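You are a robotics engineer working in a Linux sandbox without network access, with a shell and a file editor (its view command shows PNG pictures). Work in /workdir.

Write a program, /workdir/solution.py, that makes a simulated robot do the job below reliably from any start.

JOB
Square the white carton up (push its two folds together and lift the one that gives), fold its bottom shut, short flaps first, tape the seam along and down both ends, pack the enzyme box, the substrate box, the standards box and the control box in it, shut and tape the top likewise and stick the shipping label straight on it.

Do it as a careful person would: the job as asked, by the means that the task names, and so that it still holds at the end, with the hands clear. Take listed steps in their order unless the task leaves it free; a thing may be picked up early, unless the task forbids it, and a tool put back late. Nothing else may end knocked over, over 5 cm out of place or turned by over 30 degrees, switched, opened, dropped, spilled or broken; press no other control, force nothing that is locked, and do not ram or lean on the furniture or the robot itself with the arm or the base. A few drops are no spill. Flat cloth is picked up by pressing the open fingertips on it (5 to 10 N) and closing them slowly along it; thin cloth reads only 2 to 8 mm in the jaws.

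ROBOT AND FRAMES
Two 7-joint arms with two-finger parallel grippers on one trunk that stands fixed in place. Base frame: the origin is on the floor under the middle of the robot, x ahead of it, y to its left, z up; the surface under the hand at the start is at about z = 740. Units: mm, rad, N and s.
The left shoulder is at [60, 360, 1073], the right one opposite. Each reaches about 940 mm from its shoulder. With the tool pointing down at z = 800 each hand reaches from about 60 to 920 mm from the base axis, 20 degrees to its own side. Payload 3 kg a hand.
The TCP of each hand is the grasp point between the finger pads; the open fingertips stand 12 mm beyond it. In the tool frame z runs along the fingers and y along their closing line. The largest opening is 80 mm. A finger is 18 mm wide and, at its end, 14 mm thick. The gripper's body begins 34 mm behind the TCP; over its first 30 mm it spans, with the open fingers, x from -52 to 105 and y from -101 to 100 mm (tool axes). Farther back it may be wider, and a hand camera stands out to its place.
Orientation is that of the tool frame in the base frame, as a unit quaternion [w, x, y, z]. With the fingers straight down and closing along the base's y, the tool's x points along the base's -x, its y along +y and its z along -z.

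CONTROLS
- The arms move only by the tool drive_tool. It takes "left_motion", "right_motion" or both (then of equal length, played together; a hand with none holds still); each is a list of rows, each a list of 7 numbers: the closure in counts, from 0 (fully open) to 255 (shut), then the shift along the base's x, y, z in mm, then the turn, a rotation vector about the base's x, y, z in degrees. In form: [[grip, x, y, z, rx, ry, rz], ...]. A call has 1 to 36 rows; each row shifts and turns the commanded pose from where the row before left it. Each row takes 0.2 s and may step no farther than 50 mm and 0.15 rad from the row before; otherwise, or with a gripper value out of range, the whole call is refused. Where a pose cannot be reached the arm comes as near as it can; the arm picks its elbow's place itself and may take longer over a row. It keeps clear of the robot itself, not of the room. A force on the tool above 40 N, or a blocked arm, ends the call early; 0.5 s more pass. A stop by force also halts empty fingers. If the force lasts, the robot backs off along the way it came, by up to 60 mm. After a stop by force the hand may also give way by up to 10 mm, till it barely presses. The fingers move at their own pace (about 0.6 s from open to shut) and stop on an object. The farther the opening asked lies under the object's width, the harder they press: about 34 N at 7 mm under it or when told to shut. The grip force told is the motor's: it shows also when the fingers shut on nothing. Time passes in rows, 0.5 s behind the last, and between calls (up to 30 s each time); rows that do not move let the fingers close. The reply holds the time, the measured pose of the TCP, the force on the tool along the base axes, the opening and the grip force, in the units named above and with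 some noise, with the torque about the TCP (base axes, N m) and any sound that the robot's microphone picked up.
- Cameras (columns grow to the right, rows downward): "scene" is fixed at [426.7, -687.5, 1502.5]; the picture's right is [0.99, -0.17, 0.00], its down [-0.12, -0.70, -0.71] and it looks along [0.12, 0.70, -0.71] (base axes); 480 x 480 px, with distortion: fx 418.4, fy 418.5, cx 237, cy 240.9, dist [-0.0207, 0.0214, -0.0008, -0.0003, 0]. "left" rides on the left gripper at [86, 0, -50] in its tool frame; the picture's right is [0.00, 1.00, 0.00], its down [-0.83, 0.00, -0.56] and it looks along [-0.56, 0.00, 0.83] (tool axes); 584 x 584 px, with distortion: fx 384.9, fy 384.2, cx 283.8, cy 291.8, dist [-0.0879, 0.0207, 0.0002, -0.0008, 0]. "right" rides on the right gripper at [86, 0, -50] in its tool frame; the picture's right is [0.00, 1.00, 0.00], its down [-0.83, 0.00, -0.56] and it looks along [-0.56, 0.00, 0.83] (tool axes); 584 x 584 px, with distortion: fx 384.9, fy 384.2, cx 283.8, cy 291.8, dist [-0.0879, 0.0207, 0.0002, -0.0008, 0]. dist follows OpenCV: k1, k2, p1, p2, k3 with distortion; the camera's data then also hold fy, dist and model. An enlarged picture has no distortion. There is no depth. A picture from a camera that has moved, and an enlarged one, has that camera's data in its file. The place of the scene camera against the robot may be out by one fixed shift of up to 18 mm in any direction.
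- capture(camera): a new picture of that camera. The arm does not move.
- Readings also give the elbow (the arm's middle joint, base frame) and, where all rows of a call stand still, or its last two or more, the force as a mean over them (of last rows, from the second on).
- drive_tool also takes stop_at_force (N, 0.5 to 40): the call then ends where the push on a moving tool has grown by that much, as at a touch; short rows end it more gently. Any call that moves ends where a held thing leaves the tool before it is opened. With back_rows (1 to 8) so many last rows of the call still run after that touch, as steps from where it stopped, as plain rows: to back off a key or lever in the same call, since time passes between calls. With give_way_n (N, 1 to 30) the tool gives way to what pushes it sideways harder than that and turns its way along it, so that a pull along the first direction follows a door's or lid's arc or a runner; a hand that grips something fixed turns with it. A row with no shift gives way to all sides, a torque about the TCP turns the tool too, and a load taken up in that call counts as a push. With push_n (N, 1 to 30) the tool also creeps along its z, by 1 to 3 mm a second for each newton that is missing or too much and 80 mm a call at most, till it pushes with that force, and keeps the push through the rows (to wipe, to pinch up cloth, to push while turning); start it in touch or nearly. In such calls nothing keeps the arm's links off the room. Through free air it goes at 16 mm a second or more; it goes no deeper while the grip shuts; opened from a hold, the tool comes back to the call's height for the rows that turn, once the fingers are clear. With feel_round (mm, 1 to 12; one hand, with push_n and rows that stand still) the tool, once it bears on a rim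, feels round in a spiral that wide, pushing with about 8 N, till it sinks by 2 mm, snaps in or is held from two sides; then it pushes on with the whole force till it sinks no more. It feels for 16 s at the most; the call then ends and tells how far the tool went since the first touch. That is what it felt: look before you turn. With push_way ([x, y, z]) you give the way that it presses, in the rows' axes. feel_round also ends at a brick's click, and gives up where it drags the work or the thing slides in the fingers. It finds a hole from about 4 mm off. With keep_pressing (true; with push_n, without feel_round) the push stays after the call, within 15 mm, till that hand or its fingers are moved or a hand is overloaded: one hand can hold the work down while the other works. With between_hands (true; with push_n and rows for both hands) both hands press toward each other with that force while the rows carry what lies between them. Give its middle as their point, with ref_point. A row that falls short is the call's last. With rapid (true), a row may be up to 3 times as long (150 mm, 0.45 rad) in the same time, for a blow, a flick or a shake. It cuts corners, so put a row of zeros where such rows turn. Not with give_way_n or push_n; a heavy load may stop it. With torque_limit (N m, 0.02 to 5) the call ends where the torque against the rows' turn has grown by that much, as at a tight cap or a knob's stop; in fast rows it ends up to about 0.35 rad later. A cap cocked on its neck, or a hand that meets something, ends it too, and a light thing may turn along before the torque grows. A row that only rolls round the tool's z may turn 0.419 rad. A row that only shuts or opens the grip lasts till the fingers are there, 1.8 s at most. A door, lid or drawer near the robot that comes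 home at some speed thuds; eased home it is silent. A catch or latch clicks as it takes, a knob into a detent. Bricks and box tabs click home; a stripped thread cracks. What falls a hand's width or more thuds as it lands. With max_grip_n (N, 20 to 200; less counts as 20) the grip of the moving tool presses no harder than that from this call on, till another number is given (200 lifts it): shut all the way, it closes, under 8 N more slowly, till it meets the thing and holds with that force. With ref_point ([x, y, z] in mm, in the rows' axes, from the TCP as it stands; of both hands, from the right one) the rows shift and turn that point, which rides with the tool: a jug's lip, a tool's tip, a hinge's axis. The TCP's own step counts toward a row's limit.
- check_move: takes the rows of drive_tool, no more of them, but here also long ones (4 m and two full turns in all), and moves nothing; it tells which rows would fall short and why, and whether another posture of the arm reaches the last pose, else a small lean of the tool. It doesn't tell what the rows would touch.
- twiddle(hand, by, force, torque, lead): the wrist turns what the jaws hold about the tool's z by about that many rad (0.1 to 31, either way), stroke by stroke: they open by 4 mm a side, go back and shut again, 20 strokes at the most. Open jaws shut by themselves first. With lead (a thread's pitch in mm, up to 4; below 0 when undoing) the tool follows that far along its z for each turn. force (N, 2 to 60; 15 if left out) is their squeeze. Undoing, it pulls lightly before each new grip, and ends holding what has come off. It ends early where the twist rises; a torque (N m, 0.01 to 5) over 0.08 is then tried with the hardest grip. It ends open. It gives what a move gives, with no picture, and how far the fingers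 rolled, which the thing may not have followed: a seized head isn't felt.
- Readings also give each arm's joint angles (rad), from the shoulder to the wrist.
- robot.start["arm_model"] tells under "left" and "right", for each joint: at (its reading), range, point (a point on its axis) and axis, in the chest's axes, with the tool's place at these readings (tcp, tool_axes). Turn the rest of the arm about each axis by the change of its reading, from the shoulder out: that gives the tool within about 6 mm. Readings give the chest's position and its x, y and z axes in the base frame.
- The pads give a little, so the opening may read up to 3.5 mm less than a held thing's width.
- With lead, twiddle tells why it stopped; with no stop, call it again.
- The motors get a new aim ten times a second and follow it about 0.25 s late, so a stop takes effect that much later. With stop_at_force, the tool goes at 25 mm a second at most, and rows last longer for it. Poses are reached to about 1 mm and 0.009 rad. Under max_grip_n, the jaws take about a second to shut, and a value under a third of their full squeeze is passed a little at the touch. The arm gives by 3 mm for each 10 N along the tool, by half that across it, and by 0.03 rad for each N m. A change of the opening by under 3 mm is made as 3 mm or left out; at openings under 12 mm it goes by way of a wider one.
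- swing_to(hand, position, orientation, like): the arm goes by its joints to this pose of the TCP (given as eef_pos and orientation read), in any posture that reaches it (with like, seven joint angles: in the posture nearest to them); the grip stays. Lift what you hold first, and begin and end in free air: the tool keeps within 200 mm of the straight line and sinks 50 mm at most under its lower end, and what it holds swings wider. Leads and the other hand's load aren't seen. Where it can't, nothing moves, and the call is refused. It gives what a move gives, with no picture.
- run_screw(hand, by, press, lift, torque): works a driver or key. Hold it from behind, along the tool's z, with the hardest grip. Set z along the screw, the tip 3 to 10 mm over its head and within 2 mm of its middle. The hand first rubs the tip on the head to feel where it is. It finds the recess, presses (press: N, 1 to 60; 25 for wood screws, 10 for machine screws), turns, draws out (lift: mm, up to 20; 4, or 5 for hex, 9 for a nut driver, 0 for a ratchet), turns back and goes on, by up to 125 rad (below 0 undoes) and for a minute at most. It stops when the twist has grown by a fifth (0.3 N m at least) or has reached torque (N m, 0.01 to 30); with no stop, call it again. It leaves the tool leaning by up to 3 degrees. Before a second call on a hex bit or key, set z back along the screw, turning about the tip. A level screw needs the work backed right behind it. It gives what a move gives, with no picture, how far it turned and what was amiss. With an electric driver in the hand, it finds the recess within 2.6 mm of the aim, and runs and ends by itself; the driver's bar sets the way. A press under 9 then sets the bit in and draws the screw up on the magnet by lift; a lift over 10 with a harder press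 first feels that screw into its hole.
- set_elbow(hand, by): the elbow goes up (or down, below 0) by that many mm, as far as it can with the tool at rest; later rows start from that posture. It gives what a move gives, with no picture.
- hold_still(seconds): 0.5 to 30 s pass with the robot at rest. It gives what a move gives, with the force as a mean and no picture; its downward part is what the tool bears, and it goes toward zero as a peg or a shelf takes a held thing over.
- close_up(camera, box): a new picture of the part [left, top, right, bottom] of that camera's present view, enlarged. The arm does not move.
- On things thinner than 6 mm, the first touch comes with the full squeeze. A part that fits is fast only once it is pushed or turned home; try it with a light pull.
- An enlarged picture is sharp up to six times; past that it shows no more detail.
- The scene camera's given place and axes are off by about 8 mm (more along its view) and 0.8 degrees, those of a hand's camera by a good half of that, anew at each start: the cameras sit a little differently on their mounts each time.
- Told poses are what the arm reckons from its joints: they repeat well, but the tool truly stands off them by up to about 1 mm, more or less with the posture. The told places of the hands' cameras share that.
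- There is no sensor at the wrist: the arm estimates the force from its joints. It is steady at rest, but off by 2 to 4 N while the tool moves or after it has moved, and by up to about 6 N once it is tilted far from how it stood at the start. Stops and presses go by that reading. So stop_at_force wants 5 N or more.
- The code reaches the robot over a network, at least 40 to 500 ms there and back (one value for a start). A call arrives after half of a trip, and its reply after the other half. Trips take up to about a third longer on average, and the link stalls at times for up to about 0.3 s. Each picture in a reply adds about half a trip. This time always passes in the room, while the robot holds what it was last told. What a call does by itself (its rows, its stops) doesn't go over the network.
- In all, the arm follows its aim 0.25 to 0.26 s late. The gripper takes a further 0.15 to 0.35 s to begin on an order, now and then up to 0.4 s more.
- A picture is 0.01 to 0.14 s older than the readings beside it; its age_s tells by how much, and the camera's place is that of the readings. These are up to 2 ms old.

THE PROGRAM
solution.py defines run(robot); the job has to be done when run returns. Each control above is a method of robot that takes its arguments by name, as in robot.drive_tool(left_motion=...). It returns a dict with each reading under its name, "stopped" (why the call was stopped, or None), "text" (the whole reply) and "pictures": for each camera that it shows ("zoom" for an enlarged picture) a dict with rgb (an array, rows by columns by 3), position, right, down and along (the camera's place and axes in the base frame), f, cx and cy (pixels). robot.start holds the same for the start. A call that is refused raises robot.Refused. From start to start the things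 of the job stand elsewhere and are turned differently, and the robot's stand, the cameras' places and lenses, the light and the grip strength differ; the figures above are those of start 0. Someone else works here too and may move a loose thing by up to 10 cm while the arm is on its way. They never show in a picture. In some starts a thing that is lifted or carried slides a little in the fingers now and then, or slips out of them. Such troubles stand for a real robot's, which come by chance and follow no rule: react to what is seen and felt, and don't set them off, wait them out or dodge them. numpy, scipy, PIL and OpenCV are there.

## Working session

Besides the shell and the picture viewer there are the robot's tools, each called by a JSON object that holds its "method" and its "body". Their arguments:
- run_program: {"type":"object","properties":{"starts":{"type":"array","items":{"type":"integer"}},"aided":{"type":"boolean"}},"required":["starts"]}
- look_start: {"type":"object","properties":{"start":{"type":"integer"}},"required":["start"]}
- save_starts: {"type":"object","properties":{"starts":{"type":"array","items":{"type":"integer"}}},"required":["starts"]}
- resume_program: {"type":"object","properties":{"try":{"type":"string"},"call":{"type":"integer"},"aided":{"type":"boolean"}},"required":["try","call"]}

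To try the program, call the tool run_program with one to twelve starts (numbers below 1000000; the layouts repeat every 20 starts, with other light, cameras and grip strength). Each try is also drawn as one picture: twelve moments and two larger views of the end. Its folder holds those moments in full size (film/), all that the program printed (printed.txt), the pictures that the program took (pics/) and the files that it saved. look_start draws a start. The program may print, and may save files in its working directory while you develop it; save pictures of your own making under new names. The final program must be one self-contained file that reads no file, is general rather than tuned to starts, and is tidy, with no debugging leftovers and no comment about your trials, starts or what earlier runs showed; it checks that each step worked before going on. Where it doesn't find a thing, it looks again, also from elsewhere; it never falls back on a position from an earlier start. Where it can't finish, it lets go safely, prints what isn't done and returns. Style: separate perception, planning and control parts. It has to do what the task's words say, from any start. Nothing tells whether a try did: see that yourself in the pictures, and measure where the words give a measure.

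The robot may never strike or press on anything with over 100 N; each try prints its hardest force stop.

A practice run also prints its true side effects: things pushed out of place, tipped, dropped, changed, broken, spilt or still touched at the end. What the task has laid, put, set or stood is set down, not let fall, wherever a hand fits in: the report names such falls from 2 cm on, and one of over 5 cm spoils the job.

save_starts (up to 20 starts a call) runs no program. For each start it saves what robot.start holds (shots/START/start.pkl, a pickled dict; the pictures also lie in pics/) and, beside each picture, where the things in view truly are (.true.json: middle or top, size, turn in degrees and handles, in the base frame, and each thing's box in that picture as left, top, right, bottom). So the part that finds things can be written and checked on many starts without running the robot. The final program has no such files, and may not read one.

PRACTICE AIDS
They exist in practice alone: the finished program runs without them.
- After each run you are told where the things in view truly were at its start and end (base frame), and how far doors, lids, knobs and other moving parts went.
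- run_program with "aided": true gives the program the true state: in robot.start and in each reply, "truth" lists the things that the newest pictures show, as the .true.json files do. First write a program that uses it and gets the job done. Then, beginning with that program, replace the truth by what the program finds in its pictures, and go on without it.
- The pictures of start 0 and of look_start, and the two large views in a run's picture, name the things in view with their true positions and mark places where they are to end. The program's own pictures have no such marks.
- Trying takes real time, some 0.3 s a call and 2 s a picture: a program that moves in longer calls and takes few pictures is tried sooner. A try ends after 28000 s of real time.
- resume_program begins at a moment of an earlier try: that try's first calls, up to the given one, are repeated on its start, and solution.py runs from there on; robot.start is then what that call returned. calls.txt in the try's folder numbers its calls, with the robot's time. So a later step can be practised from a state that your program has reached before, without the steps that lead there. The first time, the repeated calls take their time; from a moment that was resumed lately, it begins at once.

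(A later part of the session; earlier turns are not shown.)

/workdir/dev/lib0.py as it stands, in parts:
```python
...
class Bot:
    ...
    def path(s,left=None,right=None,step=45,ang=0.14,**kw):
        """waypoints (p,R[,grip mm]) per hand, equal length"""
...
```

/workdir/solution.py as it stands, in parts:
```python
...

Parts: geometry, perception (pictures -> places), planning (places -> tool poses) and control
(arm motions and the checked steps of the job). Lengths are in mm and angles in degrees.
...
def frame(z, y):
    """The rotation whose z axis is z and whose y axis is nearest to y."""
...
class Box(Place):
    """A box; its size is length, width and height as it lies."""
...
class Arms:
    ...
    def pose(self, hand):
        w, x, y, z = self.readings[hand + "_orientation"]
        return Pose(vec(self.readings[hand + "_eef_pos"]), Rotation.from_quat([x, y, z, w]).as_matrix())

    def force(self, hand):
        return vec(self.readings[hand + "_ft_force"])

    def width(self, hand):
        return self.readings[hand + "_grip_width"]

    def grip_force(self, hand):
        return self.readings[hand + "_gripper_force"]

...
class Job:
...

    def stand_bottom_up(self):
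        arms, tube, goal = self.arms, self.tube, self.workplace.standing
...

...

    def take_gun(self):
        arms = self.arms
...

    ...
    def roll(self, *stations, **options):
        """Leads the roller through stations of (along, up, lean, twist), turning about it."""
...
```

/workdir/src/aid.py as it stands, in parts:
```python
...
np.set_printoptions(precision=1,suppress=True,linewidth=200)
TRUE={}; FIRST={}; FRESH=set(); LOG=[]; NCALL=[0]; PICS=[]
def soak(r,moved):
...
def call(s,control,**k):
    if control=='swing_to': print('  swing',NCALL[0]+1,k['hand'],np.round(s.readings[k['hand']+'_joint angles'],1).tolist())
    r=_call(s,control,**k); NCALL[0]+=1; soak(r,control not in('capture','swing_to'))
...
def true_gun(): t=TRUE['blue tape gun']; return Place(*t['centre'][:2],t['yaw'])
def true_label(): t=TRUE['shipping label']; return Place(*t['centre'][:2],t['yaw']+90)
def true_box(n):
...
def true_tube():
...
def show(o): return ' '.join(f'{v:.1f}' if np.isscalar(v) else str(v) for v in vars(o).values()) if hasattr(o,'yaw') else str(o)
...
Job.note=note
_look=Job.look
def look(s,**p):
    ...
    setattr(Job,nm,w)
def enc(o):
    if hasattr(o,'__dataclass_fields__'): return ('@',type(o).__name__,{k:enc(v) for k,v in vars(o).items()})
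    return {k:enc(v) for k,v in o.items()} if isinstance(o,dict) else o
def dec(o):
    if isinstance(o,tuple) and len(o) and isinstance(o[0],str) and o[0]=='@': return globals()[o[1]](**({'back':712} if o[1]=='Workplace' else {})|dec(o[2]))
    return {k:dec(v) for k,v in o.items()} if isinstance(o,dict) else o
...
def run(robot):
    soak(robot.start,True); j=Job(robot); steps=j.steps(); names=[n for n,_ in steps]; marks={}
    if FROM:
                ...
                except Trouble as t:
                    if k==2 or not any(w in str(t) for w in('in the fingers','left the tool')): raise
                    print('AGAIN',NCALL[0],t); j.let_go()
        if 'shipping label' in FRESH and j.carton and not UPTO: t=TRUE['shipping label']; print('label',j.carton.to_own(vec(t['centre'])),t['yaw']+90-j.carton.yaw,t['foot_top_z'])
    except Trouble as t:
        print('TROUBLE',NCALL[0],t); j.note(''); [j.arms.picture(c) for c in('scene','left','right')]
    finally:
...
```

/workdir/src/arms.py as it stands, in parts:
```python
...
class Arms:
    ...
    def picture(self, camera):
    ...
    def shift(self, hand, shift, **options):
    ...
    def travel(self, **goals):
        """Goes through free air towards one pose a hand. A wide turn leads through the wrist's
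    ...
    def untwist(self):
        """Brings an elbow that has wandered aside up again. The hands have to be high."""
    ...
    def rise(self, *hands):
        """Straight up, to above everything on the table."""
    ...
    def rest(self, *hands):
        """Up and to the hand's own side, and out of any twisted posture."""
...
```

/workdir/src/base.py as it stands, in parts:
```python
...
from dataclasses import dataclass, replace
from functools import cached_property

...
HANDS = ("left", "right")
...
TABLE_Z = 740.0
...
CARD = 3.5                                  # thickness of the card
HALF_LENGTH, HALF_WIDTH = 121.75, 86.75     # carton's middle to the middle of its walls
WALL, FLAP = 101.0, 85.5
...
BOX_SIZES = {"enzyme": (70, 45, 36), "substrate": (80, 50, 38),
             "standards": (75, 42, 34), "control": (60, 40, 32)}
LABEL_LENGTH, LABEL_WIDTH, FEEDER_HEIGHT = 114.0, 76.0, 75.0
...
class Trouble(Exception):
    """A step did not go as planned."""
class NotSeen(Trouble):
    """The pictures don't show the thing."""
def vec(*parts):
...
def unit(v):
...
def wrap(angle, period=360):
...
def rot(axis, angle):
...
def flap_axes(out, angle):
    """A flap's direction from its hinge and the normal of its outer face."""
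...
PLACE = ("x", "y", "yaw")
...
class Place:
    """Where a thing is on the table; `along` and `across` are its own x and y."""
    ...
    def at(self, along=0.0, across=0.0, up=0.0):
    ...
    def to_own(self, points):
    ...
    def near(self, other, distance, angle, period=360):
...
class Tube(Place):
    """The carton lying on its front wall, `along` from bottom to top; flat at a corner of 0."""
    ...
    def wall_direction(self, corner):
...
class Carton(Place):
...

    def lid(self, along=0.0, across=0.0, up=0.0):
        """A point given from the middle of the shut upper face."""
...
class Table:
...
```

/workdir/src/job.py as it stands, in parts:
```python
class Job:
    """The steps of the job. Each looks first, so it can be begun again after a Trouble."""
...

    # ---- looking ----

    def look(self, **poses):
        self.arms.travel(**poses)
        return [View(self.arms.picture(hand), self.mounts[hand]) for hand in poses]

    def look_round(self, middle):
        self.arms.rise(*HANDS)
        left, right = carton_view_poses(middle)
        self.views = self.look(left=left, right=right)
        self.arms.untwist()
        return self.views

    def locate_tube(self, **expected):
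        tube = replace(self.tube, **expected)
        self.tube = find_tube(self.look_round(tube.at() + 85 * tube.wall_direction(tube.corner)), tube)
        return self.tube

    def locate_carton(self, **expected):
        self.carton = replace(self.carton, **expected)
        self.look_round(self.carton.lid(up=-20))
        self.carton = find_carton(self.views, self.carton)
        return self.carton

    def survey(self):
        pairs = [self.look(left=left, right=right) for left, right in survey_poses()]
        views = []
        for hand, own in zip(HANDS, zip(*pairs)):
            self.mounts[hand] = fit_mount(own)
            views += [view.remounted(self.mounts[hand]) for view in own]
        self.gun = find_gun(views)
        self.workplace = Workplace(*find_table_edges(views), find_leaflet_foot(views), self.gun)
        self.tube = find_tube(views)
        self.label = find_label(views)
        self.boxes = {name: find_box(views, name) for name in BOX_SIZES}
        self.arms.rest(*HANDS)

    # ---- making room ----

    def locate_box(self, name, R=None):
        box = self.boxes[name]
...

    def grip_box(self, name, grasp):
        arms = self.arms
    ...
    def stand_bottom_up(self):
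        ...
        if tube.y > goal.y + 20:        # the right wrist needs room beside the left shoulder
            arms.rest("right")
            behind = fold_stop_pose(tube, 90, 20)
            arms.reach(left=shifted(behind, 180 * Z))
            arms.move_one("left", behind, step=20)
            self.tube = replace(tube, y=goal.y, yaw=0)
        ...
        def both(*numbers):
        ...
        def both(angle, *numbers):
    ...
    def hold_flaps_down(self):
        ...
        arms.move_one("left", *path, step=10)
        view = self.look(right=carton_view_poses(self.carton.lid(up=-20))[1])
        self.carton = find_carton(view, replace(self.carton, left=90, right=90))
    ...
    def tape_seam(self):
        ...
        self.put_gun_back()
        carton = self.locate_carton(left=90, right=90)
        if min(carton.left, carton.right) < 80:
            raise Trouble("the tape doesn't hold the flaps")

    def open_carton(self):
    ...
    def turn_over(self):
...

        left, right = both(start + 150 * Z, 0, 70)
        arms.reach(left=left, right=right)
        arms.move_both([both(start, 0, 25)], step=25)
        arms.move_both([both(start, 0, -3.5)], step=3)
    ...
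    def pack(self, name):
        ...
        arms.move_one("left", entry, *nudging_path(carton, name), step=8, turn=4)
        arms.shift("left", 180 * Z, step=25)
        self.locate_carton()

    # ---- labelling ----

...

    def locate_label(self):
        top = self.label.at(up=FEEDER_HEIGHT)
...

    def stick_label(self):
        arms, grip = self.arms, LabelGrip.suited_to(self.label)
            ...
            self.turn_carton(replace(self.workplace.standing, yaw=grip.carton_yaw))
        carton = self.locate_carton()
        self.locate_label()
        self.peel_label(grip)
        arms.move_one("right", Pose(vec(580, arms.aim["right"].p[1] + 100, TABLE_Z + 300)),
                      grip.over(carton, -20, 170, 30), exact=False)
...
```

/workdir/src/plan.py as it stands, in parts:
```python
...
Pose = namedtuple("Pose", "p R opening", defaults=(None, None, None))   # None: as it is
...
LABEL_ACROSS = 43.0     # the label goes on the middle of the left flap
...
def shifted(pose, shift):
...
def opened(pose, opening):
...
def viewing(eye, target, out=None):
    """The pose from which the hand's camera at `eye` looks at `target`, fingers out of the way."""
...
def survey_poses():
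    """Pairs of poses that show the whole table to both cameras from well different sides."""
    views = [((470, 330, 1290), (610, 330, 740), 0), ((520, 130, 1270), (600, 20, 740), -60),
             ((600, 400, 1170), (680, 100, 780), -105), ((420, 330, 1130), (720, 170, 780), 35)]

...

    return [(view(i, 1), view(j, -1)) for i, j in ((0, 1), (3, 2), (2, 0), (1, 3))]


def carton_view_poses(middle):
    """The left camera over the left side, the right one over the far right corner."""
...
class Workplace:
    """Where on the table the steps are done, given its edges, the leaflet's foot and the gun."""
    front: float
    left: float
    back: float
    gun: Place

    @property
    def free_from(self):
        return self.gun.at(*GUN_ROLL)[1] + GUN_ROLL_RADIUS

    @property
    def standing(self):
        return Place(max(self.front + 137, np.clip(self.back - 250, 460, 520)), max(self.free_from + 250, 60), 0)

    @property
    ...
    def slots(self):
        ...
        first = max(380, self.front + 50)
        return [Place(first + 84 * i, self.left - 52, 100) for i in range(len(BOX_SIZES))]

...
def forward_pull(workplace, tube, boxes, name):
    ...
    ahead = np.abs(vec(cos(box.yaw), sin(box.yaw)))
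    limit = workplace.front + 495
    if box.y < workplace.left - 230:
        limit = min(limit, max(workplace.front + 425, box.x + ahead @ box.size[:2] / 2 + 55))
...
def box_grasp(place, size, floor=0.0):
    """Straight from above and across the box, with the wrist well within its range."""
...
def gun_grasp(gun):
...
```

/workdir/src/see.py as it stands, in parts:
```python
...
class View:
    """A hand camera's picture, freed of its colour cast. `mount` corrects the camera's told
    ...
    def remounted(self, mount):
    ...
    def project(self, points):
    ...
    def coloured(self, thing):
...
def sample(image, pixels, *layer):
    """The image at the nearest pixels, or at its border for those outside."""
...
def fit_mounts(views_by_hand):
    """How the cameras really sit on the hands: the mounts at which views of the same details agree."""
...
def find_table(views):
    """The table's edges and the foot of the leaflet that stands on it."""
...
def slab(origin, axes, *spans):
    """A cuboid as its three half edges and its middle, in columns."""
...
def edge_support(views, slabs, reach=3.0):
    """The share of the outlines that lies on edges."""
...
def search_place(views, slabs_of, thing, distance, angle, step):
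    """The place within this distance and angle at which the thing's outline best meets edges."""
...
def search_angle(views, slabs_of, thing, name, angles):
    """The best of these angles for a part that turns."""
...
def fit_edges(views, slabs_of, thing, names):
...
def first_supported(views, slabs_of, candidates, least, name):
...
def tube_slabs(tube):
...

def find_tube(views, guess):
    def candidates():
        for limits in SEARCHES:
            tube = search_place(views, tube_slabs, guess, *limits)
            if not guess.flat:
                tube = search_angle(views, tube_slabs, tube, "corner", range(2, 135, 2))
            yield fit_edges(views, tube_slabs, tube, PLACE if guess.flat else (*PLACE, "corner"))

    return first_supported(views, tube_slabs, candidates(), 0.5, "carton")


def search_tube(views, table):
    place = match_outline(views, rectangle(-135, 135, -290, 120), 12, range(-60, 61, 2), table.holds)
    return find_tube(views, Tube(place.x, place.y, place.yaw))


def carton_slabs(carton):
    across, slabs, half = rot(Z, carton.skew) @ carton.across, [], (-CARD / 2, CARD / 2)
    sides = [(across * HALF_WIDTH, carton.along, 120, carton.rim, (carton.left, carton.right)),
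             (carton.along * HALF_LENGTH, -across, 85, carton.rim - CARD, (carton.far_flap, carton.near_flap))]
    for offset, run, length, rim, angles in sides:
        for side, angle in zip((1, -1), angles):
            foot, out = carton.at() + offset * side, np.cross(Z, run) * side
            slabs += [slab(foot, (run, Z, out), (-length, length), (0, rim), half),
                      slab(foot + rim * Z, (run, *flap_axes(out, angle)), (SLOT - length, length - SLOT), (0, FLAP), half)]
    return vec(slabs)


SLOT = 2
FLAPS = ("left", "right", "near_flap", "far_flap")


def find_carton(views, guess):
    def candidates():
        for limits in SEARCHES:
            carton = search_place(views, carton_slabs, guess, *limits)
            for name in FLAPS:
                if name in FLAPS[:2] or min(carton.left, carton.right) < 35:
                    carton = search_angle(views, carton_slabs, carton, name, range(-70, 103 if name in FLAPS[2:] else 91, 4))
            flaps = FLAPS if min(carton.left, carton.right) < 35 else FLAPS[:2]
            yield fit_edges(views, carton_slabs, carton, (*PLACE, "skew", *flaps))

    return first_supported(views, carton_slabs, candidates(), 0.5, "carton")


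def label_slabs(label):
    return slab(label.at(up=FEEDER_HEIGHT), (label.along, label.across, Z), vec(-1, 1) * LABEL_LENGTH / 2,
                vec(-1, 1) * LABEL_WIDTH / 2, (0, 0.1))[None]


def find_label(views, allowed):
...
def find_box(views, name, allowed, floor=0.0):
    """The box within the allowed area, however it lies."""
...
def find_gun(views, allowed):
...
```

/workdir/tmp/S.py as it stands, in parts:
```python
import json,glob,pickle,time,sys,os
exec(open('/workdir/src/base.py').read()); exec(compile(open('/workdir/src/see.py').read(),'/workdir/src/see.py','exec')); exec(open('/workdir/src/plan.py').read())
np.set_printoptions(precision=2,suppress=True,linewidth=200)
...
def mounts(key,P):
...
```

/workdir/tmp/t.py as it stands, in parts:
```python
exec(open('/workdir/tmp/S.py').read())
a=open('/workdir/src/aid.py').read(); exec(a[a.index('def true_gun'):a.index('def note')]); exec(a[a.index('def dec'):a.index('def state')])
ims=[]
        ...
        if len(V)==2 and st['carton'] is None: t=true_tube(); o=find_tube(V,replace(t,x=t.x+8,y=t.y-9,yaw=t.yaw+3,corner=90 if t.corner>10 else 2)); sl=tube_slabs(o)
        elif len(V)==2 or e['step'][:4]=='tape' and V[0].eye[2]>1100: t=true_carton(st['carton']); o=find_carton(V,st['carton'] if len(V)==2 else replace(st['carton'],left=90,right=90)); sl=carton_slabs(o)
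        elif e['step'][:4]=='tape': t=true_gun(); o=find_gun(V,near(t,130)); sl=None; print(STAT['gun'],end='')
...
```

View /workdir/tmp/m1.jpg

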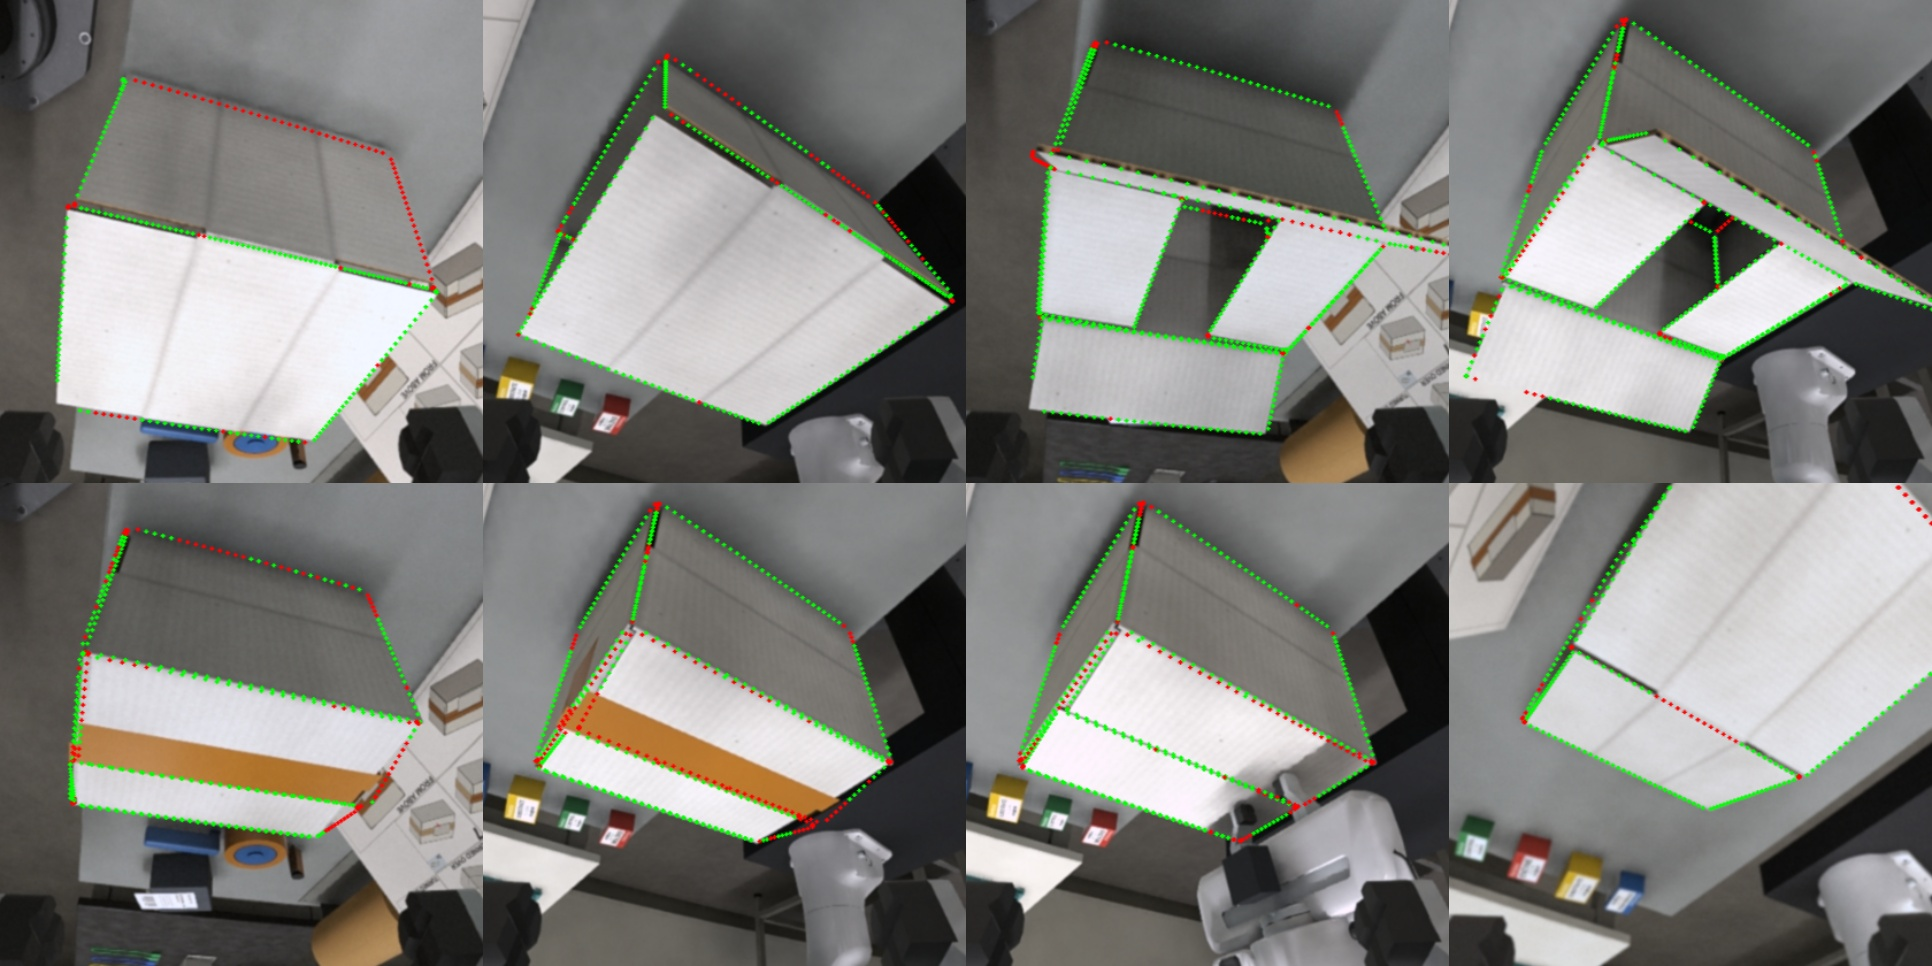

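```bash
cd /workdir && python3 - <<'E'
import sys; sys.path.insert(0,'tmp'); from ed import *
redef('see','carton_slabs','''
def carton_slabs(carton):
    across, slabs, half = rot(Z, carton.skew) @ carton.across, [], (-CARD / 2, CARD / 2)
    sides = [(across * HALF_WIDTH, carton.along, 120, 120, carton.rim, (carton.left, carton.right)),
             (carton.along * HALF_LENGTH, -across, 85, 82, carton.rim - CARD, (carton.far_flap, carton.near_flap))]
    for offset, run, wall, flap, rim, angles in sides:
        for side, angle in zip((1, -1), angles):
            foot, out = carton.at() + offset * side, np.cross(Z, run) * side
            slabs += [slab(foot, (run, Z, out), (-wall, wall), (0, rim), half),
                      slab(foot + rim * Z, (run, *flap_axes(out, angle)), (-flap, flap), (0, FLAP), half)]
    return vec(slabs)
''')
sub('see','''SLOT = 2
FLAPS = ("left", "right", "near_flap", "far_flap")


''','')
redef('see','find_carton','''
def find_carton(views, guess):
    """The standing carton and the angles of those flaps that are free to move and can be seen."""
    longs = {} if guess.shut else {"left": 90, "right": 90}
    shorts = {"near_flap": 102, "far_flap": 102}

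    def candidates():
        for limits in SEARCHES:
            carton, flaps = search_place(views, carton_slabs, guess, *limits), []
            for name, most in (longs | shorts).items():
                if name in longs or min(carton.left, carton.right) < 35:
                    carton = search_angle(views, carton_slabs, carton, name, range(-70, most + 1, 4))
                    flaps.append(name)
            yield fit_edges(views, carton_slabs, carton, (*PLACE, *flaps, *["skew"] * (len(views) > 1)))

    return first_supported(views, carton_slabs, candidates(), 0.5, "carton")
''')
redef('see','find_tube','''
def find_tube(views, guess):
    def candidates():
        for limits in SEARCHES:
            tube = search_place(views, tube_slabs, guess, *limits)
            if guess.flat:
                yield fit_edges(views, tube_slabs, tube, PLACE)
            tube = search_angle(views, tube_slabs, tube, "corner", range(2, 135, 2))
            sheared = [Tube(*tube.at(0, -3 * by)[:2], tube.yaw, tube.corner + by) for by in (-3, 0, 3)]
            yield max((fit_edges(views, tube_slabs, start, (*PLACE, "corner")) for start in sheared),
                      key=lambda fit: edge_support(views, tube_slabs(fit)))

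    return first_supported(views, tube_slabs, candidates(), 0.5, "carton")
''')
sub('see','STAT={}\n','''

# ---- checking the work ----

def tape_cover(views, carton):
    """The share that tape covers of the seam, and of its line down the far and the near wall."""
    downs = np.linspace(-10, -42, 17)
    lines = [(Z, [carton.lid(along) for along in np.linspace(-112, 112, 57)])]
    lines += [(end * carton.along, [carton.lid(end * 124, 0, up) for up in downs]) for end in (1, -1)]
    shares = []
    for normal, points in lines:
        view = max(views, key=lambda v: unit(v.eye - points[0]) @ normal)
        band = vec(points)[:, None] + np.outer((-8, 0, 8), carton.across)
        shares.append(sample(view.coloured("tape"), view.project(band)).mean())
    return shares


def print_cover(views, carton, across):
    """The share of black print in the place on the lid that is meant for the label."""
    points = vec([carton.lid(u, across + v) for u in range(-52, 53, 2) for v in range(-14, 33, 2)])
    greys = [sample(view.rgb, view.project(points)).max(1) for view in views]
    return max((grey < 0.75 * np.percentile(grey, 80)).mean() for grey in greys)
STAT={}
''')
sub('base','''    def lid(self''','''    @property
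    def shut(self):
        return min(self.left, self.right) > 85

    def holds(self, points):
        return (abs(self.to_own(points)[..., :2]) < (HALF_LENGTH + 12, HALF_WIDTH + 12)).all(-1)

    def lid(self''')
sub('plan','''    front: float
    left: float
    back: float
    gun: Place
''','''    table: Table
    gun: Place
''')
sub('plan',"given its edges, the leaflet's foot and the gun","clear of the leaflet and of the gun")
sub('plan','''        return Place(max(self.front + 137, np.clip(self.back - 250, 460, 520)), max(self.free_from + 250, 60), 0)''','''        y, foot = max(self.free_from + 250, 60), self.table.leaflet_foot
        back = min(foot.at(0, y + aside - foot.y)[0] for aside in (-100, 30))
        return Place(max(self.table.front + 137, np.clip(back - 250, 460, 520)), y, 0)''')
s=open('src/plan.py').read().replace('self.front','self.table.front').replace('self.left - 52','self.table.left - 52').replace('workplace.front','workplace.table.front').replace('workplace.left','workplace.table.left'); open('src/plan.py','w').write(s)
sub('plan','(720, 170, 780), 35)]','(720, 170, 780), 35),\n             ((540, 440, 1290), (680, 470, 740), 15)]')
sub('plan','((0, 1), (3, 2), (2, 0), (1, 3))','((0, 1), (3, 2), (2, 0), (1, 3), (4, 4))')
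redef('plan','carton_view_poses','''
def carton_view_poses(middle, other=False):
    """The left camera over the left side, the right one over the far right corner; or else both
    from higher up and nearer the robot."""
    foot = vec(max(middle[0], 520), middle[1], TABLE_Z)
    eyes = ((-130, 200, 500), (20, -280, 500)) if other else ((-80, 270, 410), (170, -240, 410))
    return {hand: viewing(foot + eye, middle) for hand, eye in zip(HANDS, eyes)}


def end_view_poses(carton):
    """The left camera on the near wall, the right one on the far wall."""
    return {"left": viewing(carton.lid(-235, 170, 190), carton.lid(-60, 0, -30)),
            "right": viewing(carton.lid(225, -210, 200), carton.lid(60, 0, -30))}


def inside_view_pose(carton):
    return viewing(carton.at(0, 45, 390), carton.at(), carton.across)
''')
s=open('src/job.py').read(); a=s.index("    # ---- looking ----"); b=s.index("    def grip_box")
s=s[:a]+'''    # ---- looking ----

    def look(self, **poses):
        self.arms.travel(**poses)
        return [View(self.arms.picture(hand), self.mounts[hand]) for hand in poses]

    def look_over_table(self):
        self.arms.rise(*HANDS)
        views = [view for left, right in survey_poses() for view in self.look(left=left, right=right)]
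        self.arms.rest(*HANDS)
        return views

    def look_round(self, middle, find):
        """Finds the carton in both hands' views, from other places if the first don't show it."""
        self.arms.rise(*HANDS)
        views = self.look(**carton_view_poses(middle))
        self.arms.untwist()
        try:
            return find(views)
        except NotSeen:
            return find(self.look(**carton_view_poses(middle, other=True)))

    def track(self, place, hover, find):
        """Looks closely where a thing last was and follows it if it has been moved. If it isn't
        there, the whole table is searched."""
        table = self.workplace.table
        for _ in range(4):
            def nearby(points):
                return table.holds(points) & (np.linalg.norm(place.to_own(points)[..., :2], axis=-1) < 170)

            try:
                found = find(self.look(**hover(place)), nearby)
                if found.near(place, 30, 181):
                    return found
            except NotSeen:
                found = find(self.look_over_table(), table.holds)
            place = found
        raise Trouble("a thing isn't found where it seemed to be")

    def locate_tube(self, **expected):
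        tube = self.tube = replace(self.tube, **expected)
        middle = tube.at() + 85 * tube.wall_direction(tube.corner)
        self.tube = self.look_round(middle, lambda views: find_tube(views, tube))
        return self.tube

    def locate_carton(self, **expected):
        carton = self.carton = replace(self.carton, **expected)
        self.carton = self.look_round(carton.lid(up=-20), lambda views: find_carton(views, carton))
        return self.carton

    def find_loose_box(self, name, views, allowed):
        def beside_gun(points):
            return allowed(points) & (abs(self.gun.to_own(points)[..., :2]) > (200, 110)).any(-1)

        return find_box(views, name, beside_gun)

    def locate_box(self, name, R=None):
        def hover(box):
            return {"left": Pose(box.at(up=165), box_grasp(box, box.size).R if R is None else R, 80)}

        self.boxes[name] = self.track(self.boxes[name], hover, partial(self.find_loose_box, name))
        return self.boxes[name]

    def locate_gun(self):
        self.arms.rest("right")
        self.gun = self.track(self.gun, lambda gun: {"right": opened(shifted(gun_grasp(gun), 220 * Z), 80)}, find_gun)
        return self.gun

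    def locate_label(self):
        def hover(label):
            top = label.at(up=FEEDER_HEIGHT)
            return {"right": viewing(top + (-90, 0, 260), top)}

        self.arms.rest(*HANDS)
        self.label = self.track(self.label, hover, find_label)
        return self.label

    def survey(self):
        views = self.look_over_table()
        self.mounts = fit_mounts([views[0::2], views[1::2]])
        views = [view.remounted(self.mounts[hand]) for view, hand in zip(views, itertools.cycle(HANDS))]
        table = find_table(views)
        self.gun = find_gun(views, table.holds)
        self.workplace = Workplace(table, self.gun)
        self.tube = search_tube(views, table)
        self.label = find_label(views, table.holds)
        self.boxes = {name: self.find_loose_box(name, views, table.holds) for name in BOX_SIZES}

    # ---- making room ----

'''+s[b:]
a=s.rindex("    def locate_label"); b=s.index("    def stick_label"); s=s[:a]+s[b:]
open('src/job.py','w').write(s)
sub('base','import cached_property','import cached_property, partial')
sub('job','''        arms.rest("right")
        self.gun = find_gun(self.look(right=opened(shifted(gun_grasp(self.gun), 220 * Z), 80)), self.gun)
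        grasp = gun_grasp(self.gun)
''','''        grasp = gun_grasp(self.locate_gun())
''')
sub('job','carton_view_poses(self.carton.lid(up=-20))[1])','carton_view_poses(self.carton.lid(up=-20))["right"])')
sub('job','''        carton = self.locate_carton(left=90, right=90)
        if min(carton.left, carton.right) < 80:
            raise Trouble("the tape doesn't hold the flaps")
''','''        carton = self.locate_carton()
        if min(tape_cover(self.look(**end_view_poses(carton)), carton)) < 0.85:
            raise Trouble("the tape doesn't cover the seam and both ends")
''')
sub('job','''        arms.shift("left", 180 * Z, step=25)
        self.locate_carton()
''','''        arms.shift("left", 180 * Z, step=25)
        self.boxes[name] = find_box(self.look(left=inside_view_pose(carton)), name, carton.holds, 5)
        self.locate_carton()
''')
sub('job','''        arms.rest(*HANDS)
        self.locate_carton()

    def let_go''','''        arms.rest(*HANDS)
        if print_cover(self.look(**carton_view_poses(carton.lid())), carton, LABEL_ACROSS) < 0.05:
            raise Trouble("the label isn't on the carton")

    def let_go''')
sub('job','''        left, right = both(start + 150 * Z, 0, 70)
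''','''        left, right = both(start + 150 * Z, 0, 70)
        arms.rest(*HANDS)
''')
# dev aid
s=open('src/aid.py').read()
a=s.index("_look=Job.look"); b=s.index("def enc(o)")
s=s[:a]+'''JOB=[None]
def watch(nm,true):
    f=globals()[nm]
    def w(views,*a):
        e=dict(fn=nm,step=JOB[0].now,call=NCALL[0],eyes=[list(v.picture['position']) for v in views],args=[enc(x) for x in a if not callable(x)],mounts=JOB[0].mounts,true=None); LOG.append(e); STAT.clear()
        try: t=true(*a) if FRESH else None; e['true']=enc(t)
        except Exception as x: t=None
        try: o=f(views,*a)
        except Trouble as x: say('  unseen',NCALL[0],nm,x,round(STAT.get('support',0),2)); raise
        e['got']=enc(o); d={k:v-getattr(t,k) for k,v in vars(o).items() if k not in('rim','size','skew')} if t else {}
        if nm=='find_box' and t: d['yaw']=wrap(d['yaw'],180); d['h']=o.size[2]-t.size[2]
        if nm=='find_carton' and min(o.left,o.right)>35: d.pop('near_flap',0); d.pop('far_flap',0)
        bad={k:round(float(v),1) for k,v in d.items() if abs(v)>{'x':3.5,'y':3.5,'yaw':2.5,'h':0}.get(k,6)}
        inside=f'{JOB[0].carton.to_own(o.at()).round()[:2]}' if nm=='find_box' and len(a)>2 else ''
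        print(' ',NCALL[0],nm[5:],a[0] if nm=='find_box' else '',show(o),inside,'s%.2f'%STAT.get('support',0),STAT.get('box',''),bad or '')
        if bad and JOB[0].now!='survey': say('  off',NCALL[0],JOB[0].now,nm,bad)
        return o
    globals()[nm]=w
watch('find_tube',lambda g:true_tube()); watch('find_carton',true_carton); watch('find_box',lambda n,*a:true_box(n)); watch('find_gun',lambda a:true_gun()); watch('find_label',lambda a:true_label())
for nm in('tape_cover','print_cover'):
    def w(*a,_f=globals()[nm],_n=nm): o=_f(*a); say(' ',_n,NCALL[0],np.round(o,2).tolist()); return o
    globals()[nm]=w
'''+s[b:]
s=s.replace("TRUE={};","""import builtins
OUT=open('log.txt','w')
def print(*a): builtins.print(*[str(x).replace('np.float64','').replace('np.float32','') for x in a],file=OUT,flush=True)
def say(*a): print(*a); builtins.print(*[str(x)[:130] for x in a])
TRUE={};""").replace("**({'back':712} if o[1]=='Workplace' else {})|dec(o[2])","**dec(o[2])").replace("print('AGAIN',NCALL[0],t)","say('AGAIN',n,NCALL[0],t)").replace("print('TROUBLE',NCALL[0],t)","say('TROUBLE',n,NCALL[0],t)").replace("print('label',j.","say('label',j.").replace("'left the tool')","'left the tool','as much as was asked')")
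open('src/aid.py','w').write(s)
open('p','w').write('''#!/bin/bash
cd /workdir/runs; d=${1:-$(ls -d * | sort -n | tail -1)}; cat $d/log.txt''')
E
./b
```

```text
(no output)
```

{"method": "run_program", "body": {"starts": [2,3], "aided": true}}

```text
start 2: the program crashed; ended at 23 s after 19 calls; force stops 0; side effects: none; picture: runs/069_start2/film.png
truly, at the start (base frame, mm): white carton middle [671.0, 225.0, 742.0], turned -87.0 degrees; enzyme box middle [654.0, 442.0, 758.0], turned 118.0 degrees; white carton inside top [626.0, 222.0, 828.0], turned -87.0 degrees; substrate box middle [657.0, 589.0, 759.0], turned 10.0 degrees; standards box middle [510.0, 508.0, 757.0], turned -178.0 degrees; control box middle [778.0, 455.0, 756.0], turned -38.0 degrees; shipping label middle [662.0, -315.0, 815.0], turned -112.0 degrees; white carton back wall middle [680.0, 55.0, 752.0], turned to 178.0 degrees (shut 90.0, open 0.0); white carton back bottom flap middle [587.0, 50.0, 752.0], turned to 0.0 degrees (shut 90.0, open 0.0); white carton right bottom flap middle [592.0, 15.0, 745.0], turned to -0.0 degrees (shut 90.0, open 0.0); blue tape gun middle [643.0, -131.0, 769.0], turned -3.0 degrees; white carton left bottom flap middle [579.0, 255.0, 749.0], turned to 0.0 degrees (shut 90.0, open 0.0); white carton back top flap middle [774.0, 61.0, 752.0], turned to 0.0 degrees (shut 90.0, open 0.0); white carton right top flap middle [772.0, 25.0, 745.0], turned to -0.0 degrees (shut 90.0, open 0.0); white carton front bottom flap middle [577.0, 220.0, 742.0], turned to 0.0 degrees (shut 90.0, open 0.0); white carton left wall middle [669.0, 260.0, 749.0], turned to 2.0 degrees (shut 90.0, open 0.0)
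truly, at the end (base frame, mm): white carton middle [671.0, 225.0, 742.0], turned -87.0 degrees; enzyme box middle [654.0, 442.0, 758.0], turned 118.0 degrees; white carton inside top [626.0, 222.0, 828.0], turned -87.0 degrees; substrate box middle [657.0, 589.0, 759.0], turned 10.0 degrees; standards box middle [510.0, 508.0, 757.0], turned -178.0 degrees; control box middle [778.0, 455.0, 756.0], turned -38.0 degrees; shipping label middle [662.0, -315.0, 815.0], turned -112.0 degrees; label feeder middle [686.0, -325.0, 777.0], turned -112.0 degrees; white carton left bottom flap middle [579.0, 255.0, 749.0], turned to 0.0 degrees (shut 90.0, open 0.0); white carton front bottom flap middle [577.0, 220.0, 742.0], turned to 0.0 degrees (shut 90.0, open 0.0); white carton left wall middle [669.0, 260.0, 749.0], turned to 2.0 degrees (shut 90.0, open 0.0)
truly, parts that move: white carton back wall turns from 90 (shut) to 0 (open) degrees: 178 at the start, 178 to 178 on the way, 178 at the end; white carton back bottom flap turns from 90 (shut) to 0 (open) degrees: 0 at the start, 0 to 0 on the way, 0 at the end; white carton right bottom flap turns from 90 (shut) to 0 (open) degrees: -0 at the start, -0 to -0 on the way, -0 at the end; white carton left bottom flap turns from 90 (shut) to 0 (open) degrees: 0 at the start, 0 to 0 on the way, 0 at the end; white carton back top flap turns from 90 (shut) to 0 (open) degrees: 0 at the start, 0 to 0 on the way, 0 at the end; white carton right top flap turns from 90 (shut) to 0 (open) degrees: -0 at the start, -0 to -0 on the way, -0 at the end; white carton front bottom flap turns from 90 (shut) to 0 (open) degrees: 0 at the start, 0 to 0 on the way, 0 at the end; white carton left wall turns from 90 (shut) to 0 (open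) degrees: 2 at the start, 2 to 2 on the way, 2 at the end
Traceback (most recent call last):
  File "solution.py", line 1886, in run
    try: f(); break
         ~^^
  File "solution.py", line 1306, in survey
    self.gun = find_gun(views, table.holds)
               ~~~~~~~~^^^^^^^^^^^^^^^^^^^^
  File "solution.py", line 1852, in w
    e=dict(fn=nm,step=JOB[0].now,call=NCALL[0],eyes=[list(v.picture['position']) for v in views],args=[enc(x) for x in a if not callable(x)],mounts=JOB[0].mounts,true=None); LOG.append(e); STAT.clear()
                      ^^^^^^^^^^
AttributeError: 'NoneType' object has no attribute 'now'

start 3: the program crashed; ended at 23 s after 19 calls; force stops 0; side effects: none; picture: runs/069_start3/film.png
truly, at the start (base frame, mm): white carton middle [470.0, 62.0, 742.0], turned -87.0 degrees; enzyme box middle [389.0, 265.0, 758.0], turned 73.0 degrees; white carton inside top [426.0, 60.0, 828.0], turned -87.0 degrees; substrate box middle [482.0, 383.0, 759.0], turned -27.0 degrees; standards box middle [707.0, 86.0, 757.0], turned 11.0 degrees; control box middle [572.0, 250.0, 756.0], turned -13.0 degrees; shipping label middle [405.0, -495.0, 815.0], turned -89.0 degrees; white carton back top flap middle [572.0, -103.0, 752.0], turned to 0.0 degrees (shut 90.0, open 0.0); white carton back wall middle [478.0, -107.0, 752.0], turned to 178.0 degrees (shut 90.0, open 0.0); white carton right wall middle [480.0, -143.0, 745.0], turned to 2.0 degrees (shut 90.0, open 0.0); white carton front top flap middle [564.0, 67.0, 742.0], turned to 0.0 degrees (shut 90.0, open 0.0); white carton back bottom flap middle [385.0, -112.0, 752.0], turned to 0.0 degrees (shut 90.0, open 0.0); white carton right bottom flap middle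 [390.0, -147.0, 745.0], turned to -0.0 degrees (shut 90.0, open 0.0); blue tape gun middle [567.0, -292.0, 769.0], turned 1.0 degrees; white carton left top flap middle [559.0, 102.0, 749.0], turned to 0.0 degrees (shut 90.0, open 0.0); white carton left wall middle [469.0, 97.0, 749.0], turned to 2.0 degrees (shut 90.0, open 0.0)
truly, at the end (base frame, mm): white carton middle [470.0, 62.0, 742.0], turned -87.0 degrees; enzyme box middle [389.0, 265.0, 758.0], turned 73.0 degrees; white carton inside top [426.0, 60.0, 828.0], turned -87.0 degrees; substrate box middle [482.0, 383.0, 759.0], turned -27.0 degrees; standards box middle [707.0, 86.0, 757.0], turned 11.0 degrees; control box middle [572.0, 250.0, 756.0], turned -13.0 degrees; shipping label middle [405.0, -495.0, 815.0], turned -89.0 degrees; label feeder middle [431.0, -495.0, 777.0], turned -89.0 degrees; blue tape gun middle [567.0, -292.0, 769.0], turned 1.0 degrees; white carton right wall middle [480.0, -143.0, 745.0], turned to 2.0 degrees (shut 90.0, open 0.0); white carton right bottom flap middle [390.0, -147.0, 745.0], turned to -0.0 degrees (shut 90.0, open 0.0)
truly, parts that move: white carton back top flap turns from 90 (shut) to 0 (open) degrees: 0 at the start, 0 to 0 on the way, 0 at the end; white carton back wall turns from 90 (shut) to 0 (open) degrees: 178 at the start, 178 to 178 on the way, 178 at the end; white carton right wall turns from 90 (shut) to 0 (open) degrees: 2 at the start, 2 to 2 on the way, 2 at the end; white carton front top flap turns from 90 (shut) to 0 (open) degrees: 0 at the start, 0 to 0 on the way, 0 at the end; white carton back bottom flap turns from 90 (shut) to 0 (open) degrees: 0 at the start, 0 to 0 on the way, 0 at the end; white carton right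 bottom flap turns from 90 (shut) to 0 (open) degrees: -0 at the start, -0 to -0 on the way, -0 at the end; white carton left top flap turns from 90 (shut) to 0 (open) degrees: 0 at the start, 0 to 0 on the way, 0 at the end; white carton left wall turns from 90 (shut) to 0 (open) degrees: 2 at the start, 2 to 2 on the way, 2 at the end
Traceback (most recent call last):
  File "solution.py", line 1886, in run
    try: f(); break
         ~^^
  File "solution.py", line 1306, in survey
    self.gun = find_gun(views, table.holds)
               ~~~~~~~~^^^^^^^^^^^^^^^^^^^^
  File "solution.py", line 1852, in w
    e=dict(fn=nm,step=JOB[0].now,call=NCALL[0],eyes=[list(v.picture['position']) for v in views],args=[enc(x) for x in a if not callable(x)],mounts=JOB[0].mounts,true=None); LOG.append(e); STAT.clear()
                      ^^^^^^^^^^
AttributeError: 'NoneType' object has no attribute 'now'
```

```bash
cd /workdir && sed -i 's/j=Job(robot); steps/j=JOB[0]=Job(robot); steps/' src/aid.py && cat > tmp/smoke.py <<'E'
"""runs solution.py on an ideal fake robot with stubbed perception (catches name/shape errors)"""
import os,sys,builtins,dis,types; os.makedirs('/tmp/smoke',exist_ok=True); os.chdir('/tmp/smoke')
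G={'__name__':'sol'}; import types as _t; m=_t.ModuleType('sol'); sys.modules['sol']=m; G=vars(m); code=compile(open('/workdir/solution.py').read(),'/workdir/solution.py','exec'); exec(code,G)
def walk(c):
    for i in dis.get_instructions(c):
        if i.opname=='LOAD_GLOBAL' and i.argval not in G and not hasattr(builtins,i.argval): print('UNDEFINED',i.argval,c.co_name)
    for k in c.co_consts:
        if isinstance(k,types.CodeType): walk(k)
walk(code); G['FROM']=None; G['UPTO']=None
import numpy as np,inspect
from scipy.spatial.transform import Rotation as Ro
P=m.Place
class Robot:
    class Refused(Exception): pass
    def __init__(s): s.p={'left':np.array([500.,400,1030]),'right':np.array([400.,-40,1050])}; s.R={h:m.DOWN for h in s.p}; s.w={h:80 for h in s.p}; s.n=0; s.start=s.rep()
    def rep(s):
        s.n+=1; r={'time':0,'stopped':None,'heard':'rip rip snap','pictures':{c:None for c in('left','right','scene')}}
        for h in s.p: x,y,z,w=Ro.from_matrix(s.R[h]).as_quat(); r|={h+'_eef_pos':s.p[h].copy(),h+'_orientation':[w,x,y,z],h+'_grip_width':s.w[h],h+'_gripper_force':30,h+'_ft_force':[-s.n,0,s.n],h+'_torque':[0,0,0],h+'_joint angles':[0,0,0,2.2,0,1,0]}
        return r
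    def drive_tool(s,**k):
        for h in s.p:
            for row in k.get(h+'_motion',[]):
                assert np.linalg.norm(row[1:4])<=50 and np.linalg.norm(row[4:])<=8.59 and len(k[h+'_motion'])<=36
                s.p[h]=s.p[h]+row[1:4]; s.R[h]=Ro.from_rotvec(row[4:],degrees=True).as_matrix()@s.R[h]; w=80*(1-row[0]/255); F={f.function:f.frame.f_locals for f in inspect.stack(0)} if w==0 else {}
                s.w[h]=w if w else F['grip_box']['self'].boxes[F['grip_box']['name']].size[1]-1 if 'grip_box' in F else 22 if 'take_gun' in F else 3 if 'stand_bottom_up' in F else s.w[h]
        return s.rep()
    def swing_to(s,hand,position,orientation,**k): s.p[hand]=np.array(position); s.R[hand]=Ro.from_quat(np.roll(orientation,-1)).as_matrix(); return s.rep()
    def __getattr__(s,n): return lambda **k:s.rep()
class V:
    def __init__(s,*a): pass
    def remounted(s,a): return s
def job(): return next(f.frame.f_locals['self'] for f in inspect.stack(0) if isinstance(f.frame.f_locals.get('self'),m.Job))
B={'enzyme':(472,345,0),'substrate':(620,319,176),'standards':(834,297,85),'control':(542,499,8)}
def find_box(v,n,a,floor=0):
    j=job(); b=j.boxes.get(n) or m.Box(*B[n],m.BOX_SIZES[n])
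    if floor and not j.carton.holds(b.at()):
        if not any(f.function=='pack' and 'goal' in f.frame.f_locals for f in inspect.stack(0)): raise m.NotSeen('')
    return b
G.update(View=V,fit_mounts=lambda v:dict(left=0,right=0),find_table=lambda v:m.Table(400,550,P(790,0,0)),find_gun=lambda *a:P(664,-334,0),search_tube=lambda *a:m.Tube(581,90,-3),find_label=lambda *a:P(581,-517,18),find_box=find_box,find_tube=lambda v,g:g,find_carton=lambda v,g:g,tape_cover=lambda *a:[1,1,1],print_cover=lambda *a:1)
if os.path.exists('/workdir/tmp/smoke_more.py'): exec(open('/workdir/tmp/smoke_more.py').read())
r=Robot(); m.run(r); print('smoke ok',r.n)
E
./b && python3 tmp/smoke.py
```

```text
smoke ok 485
```

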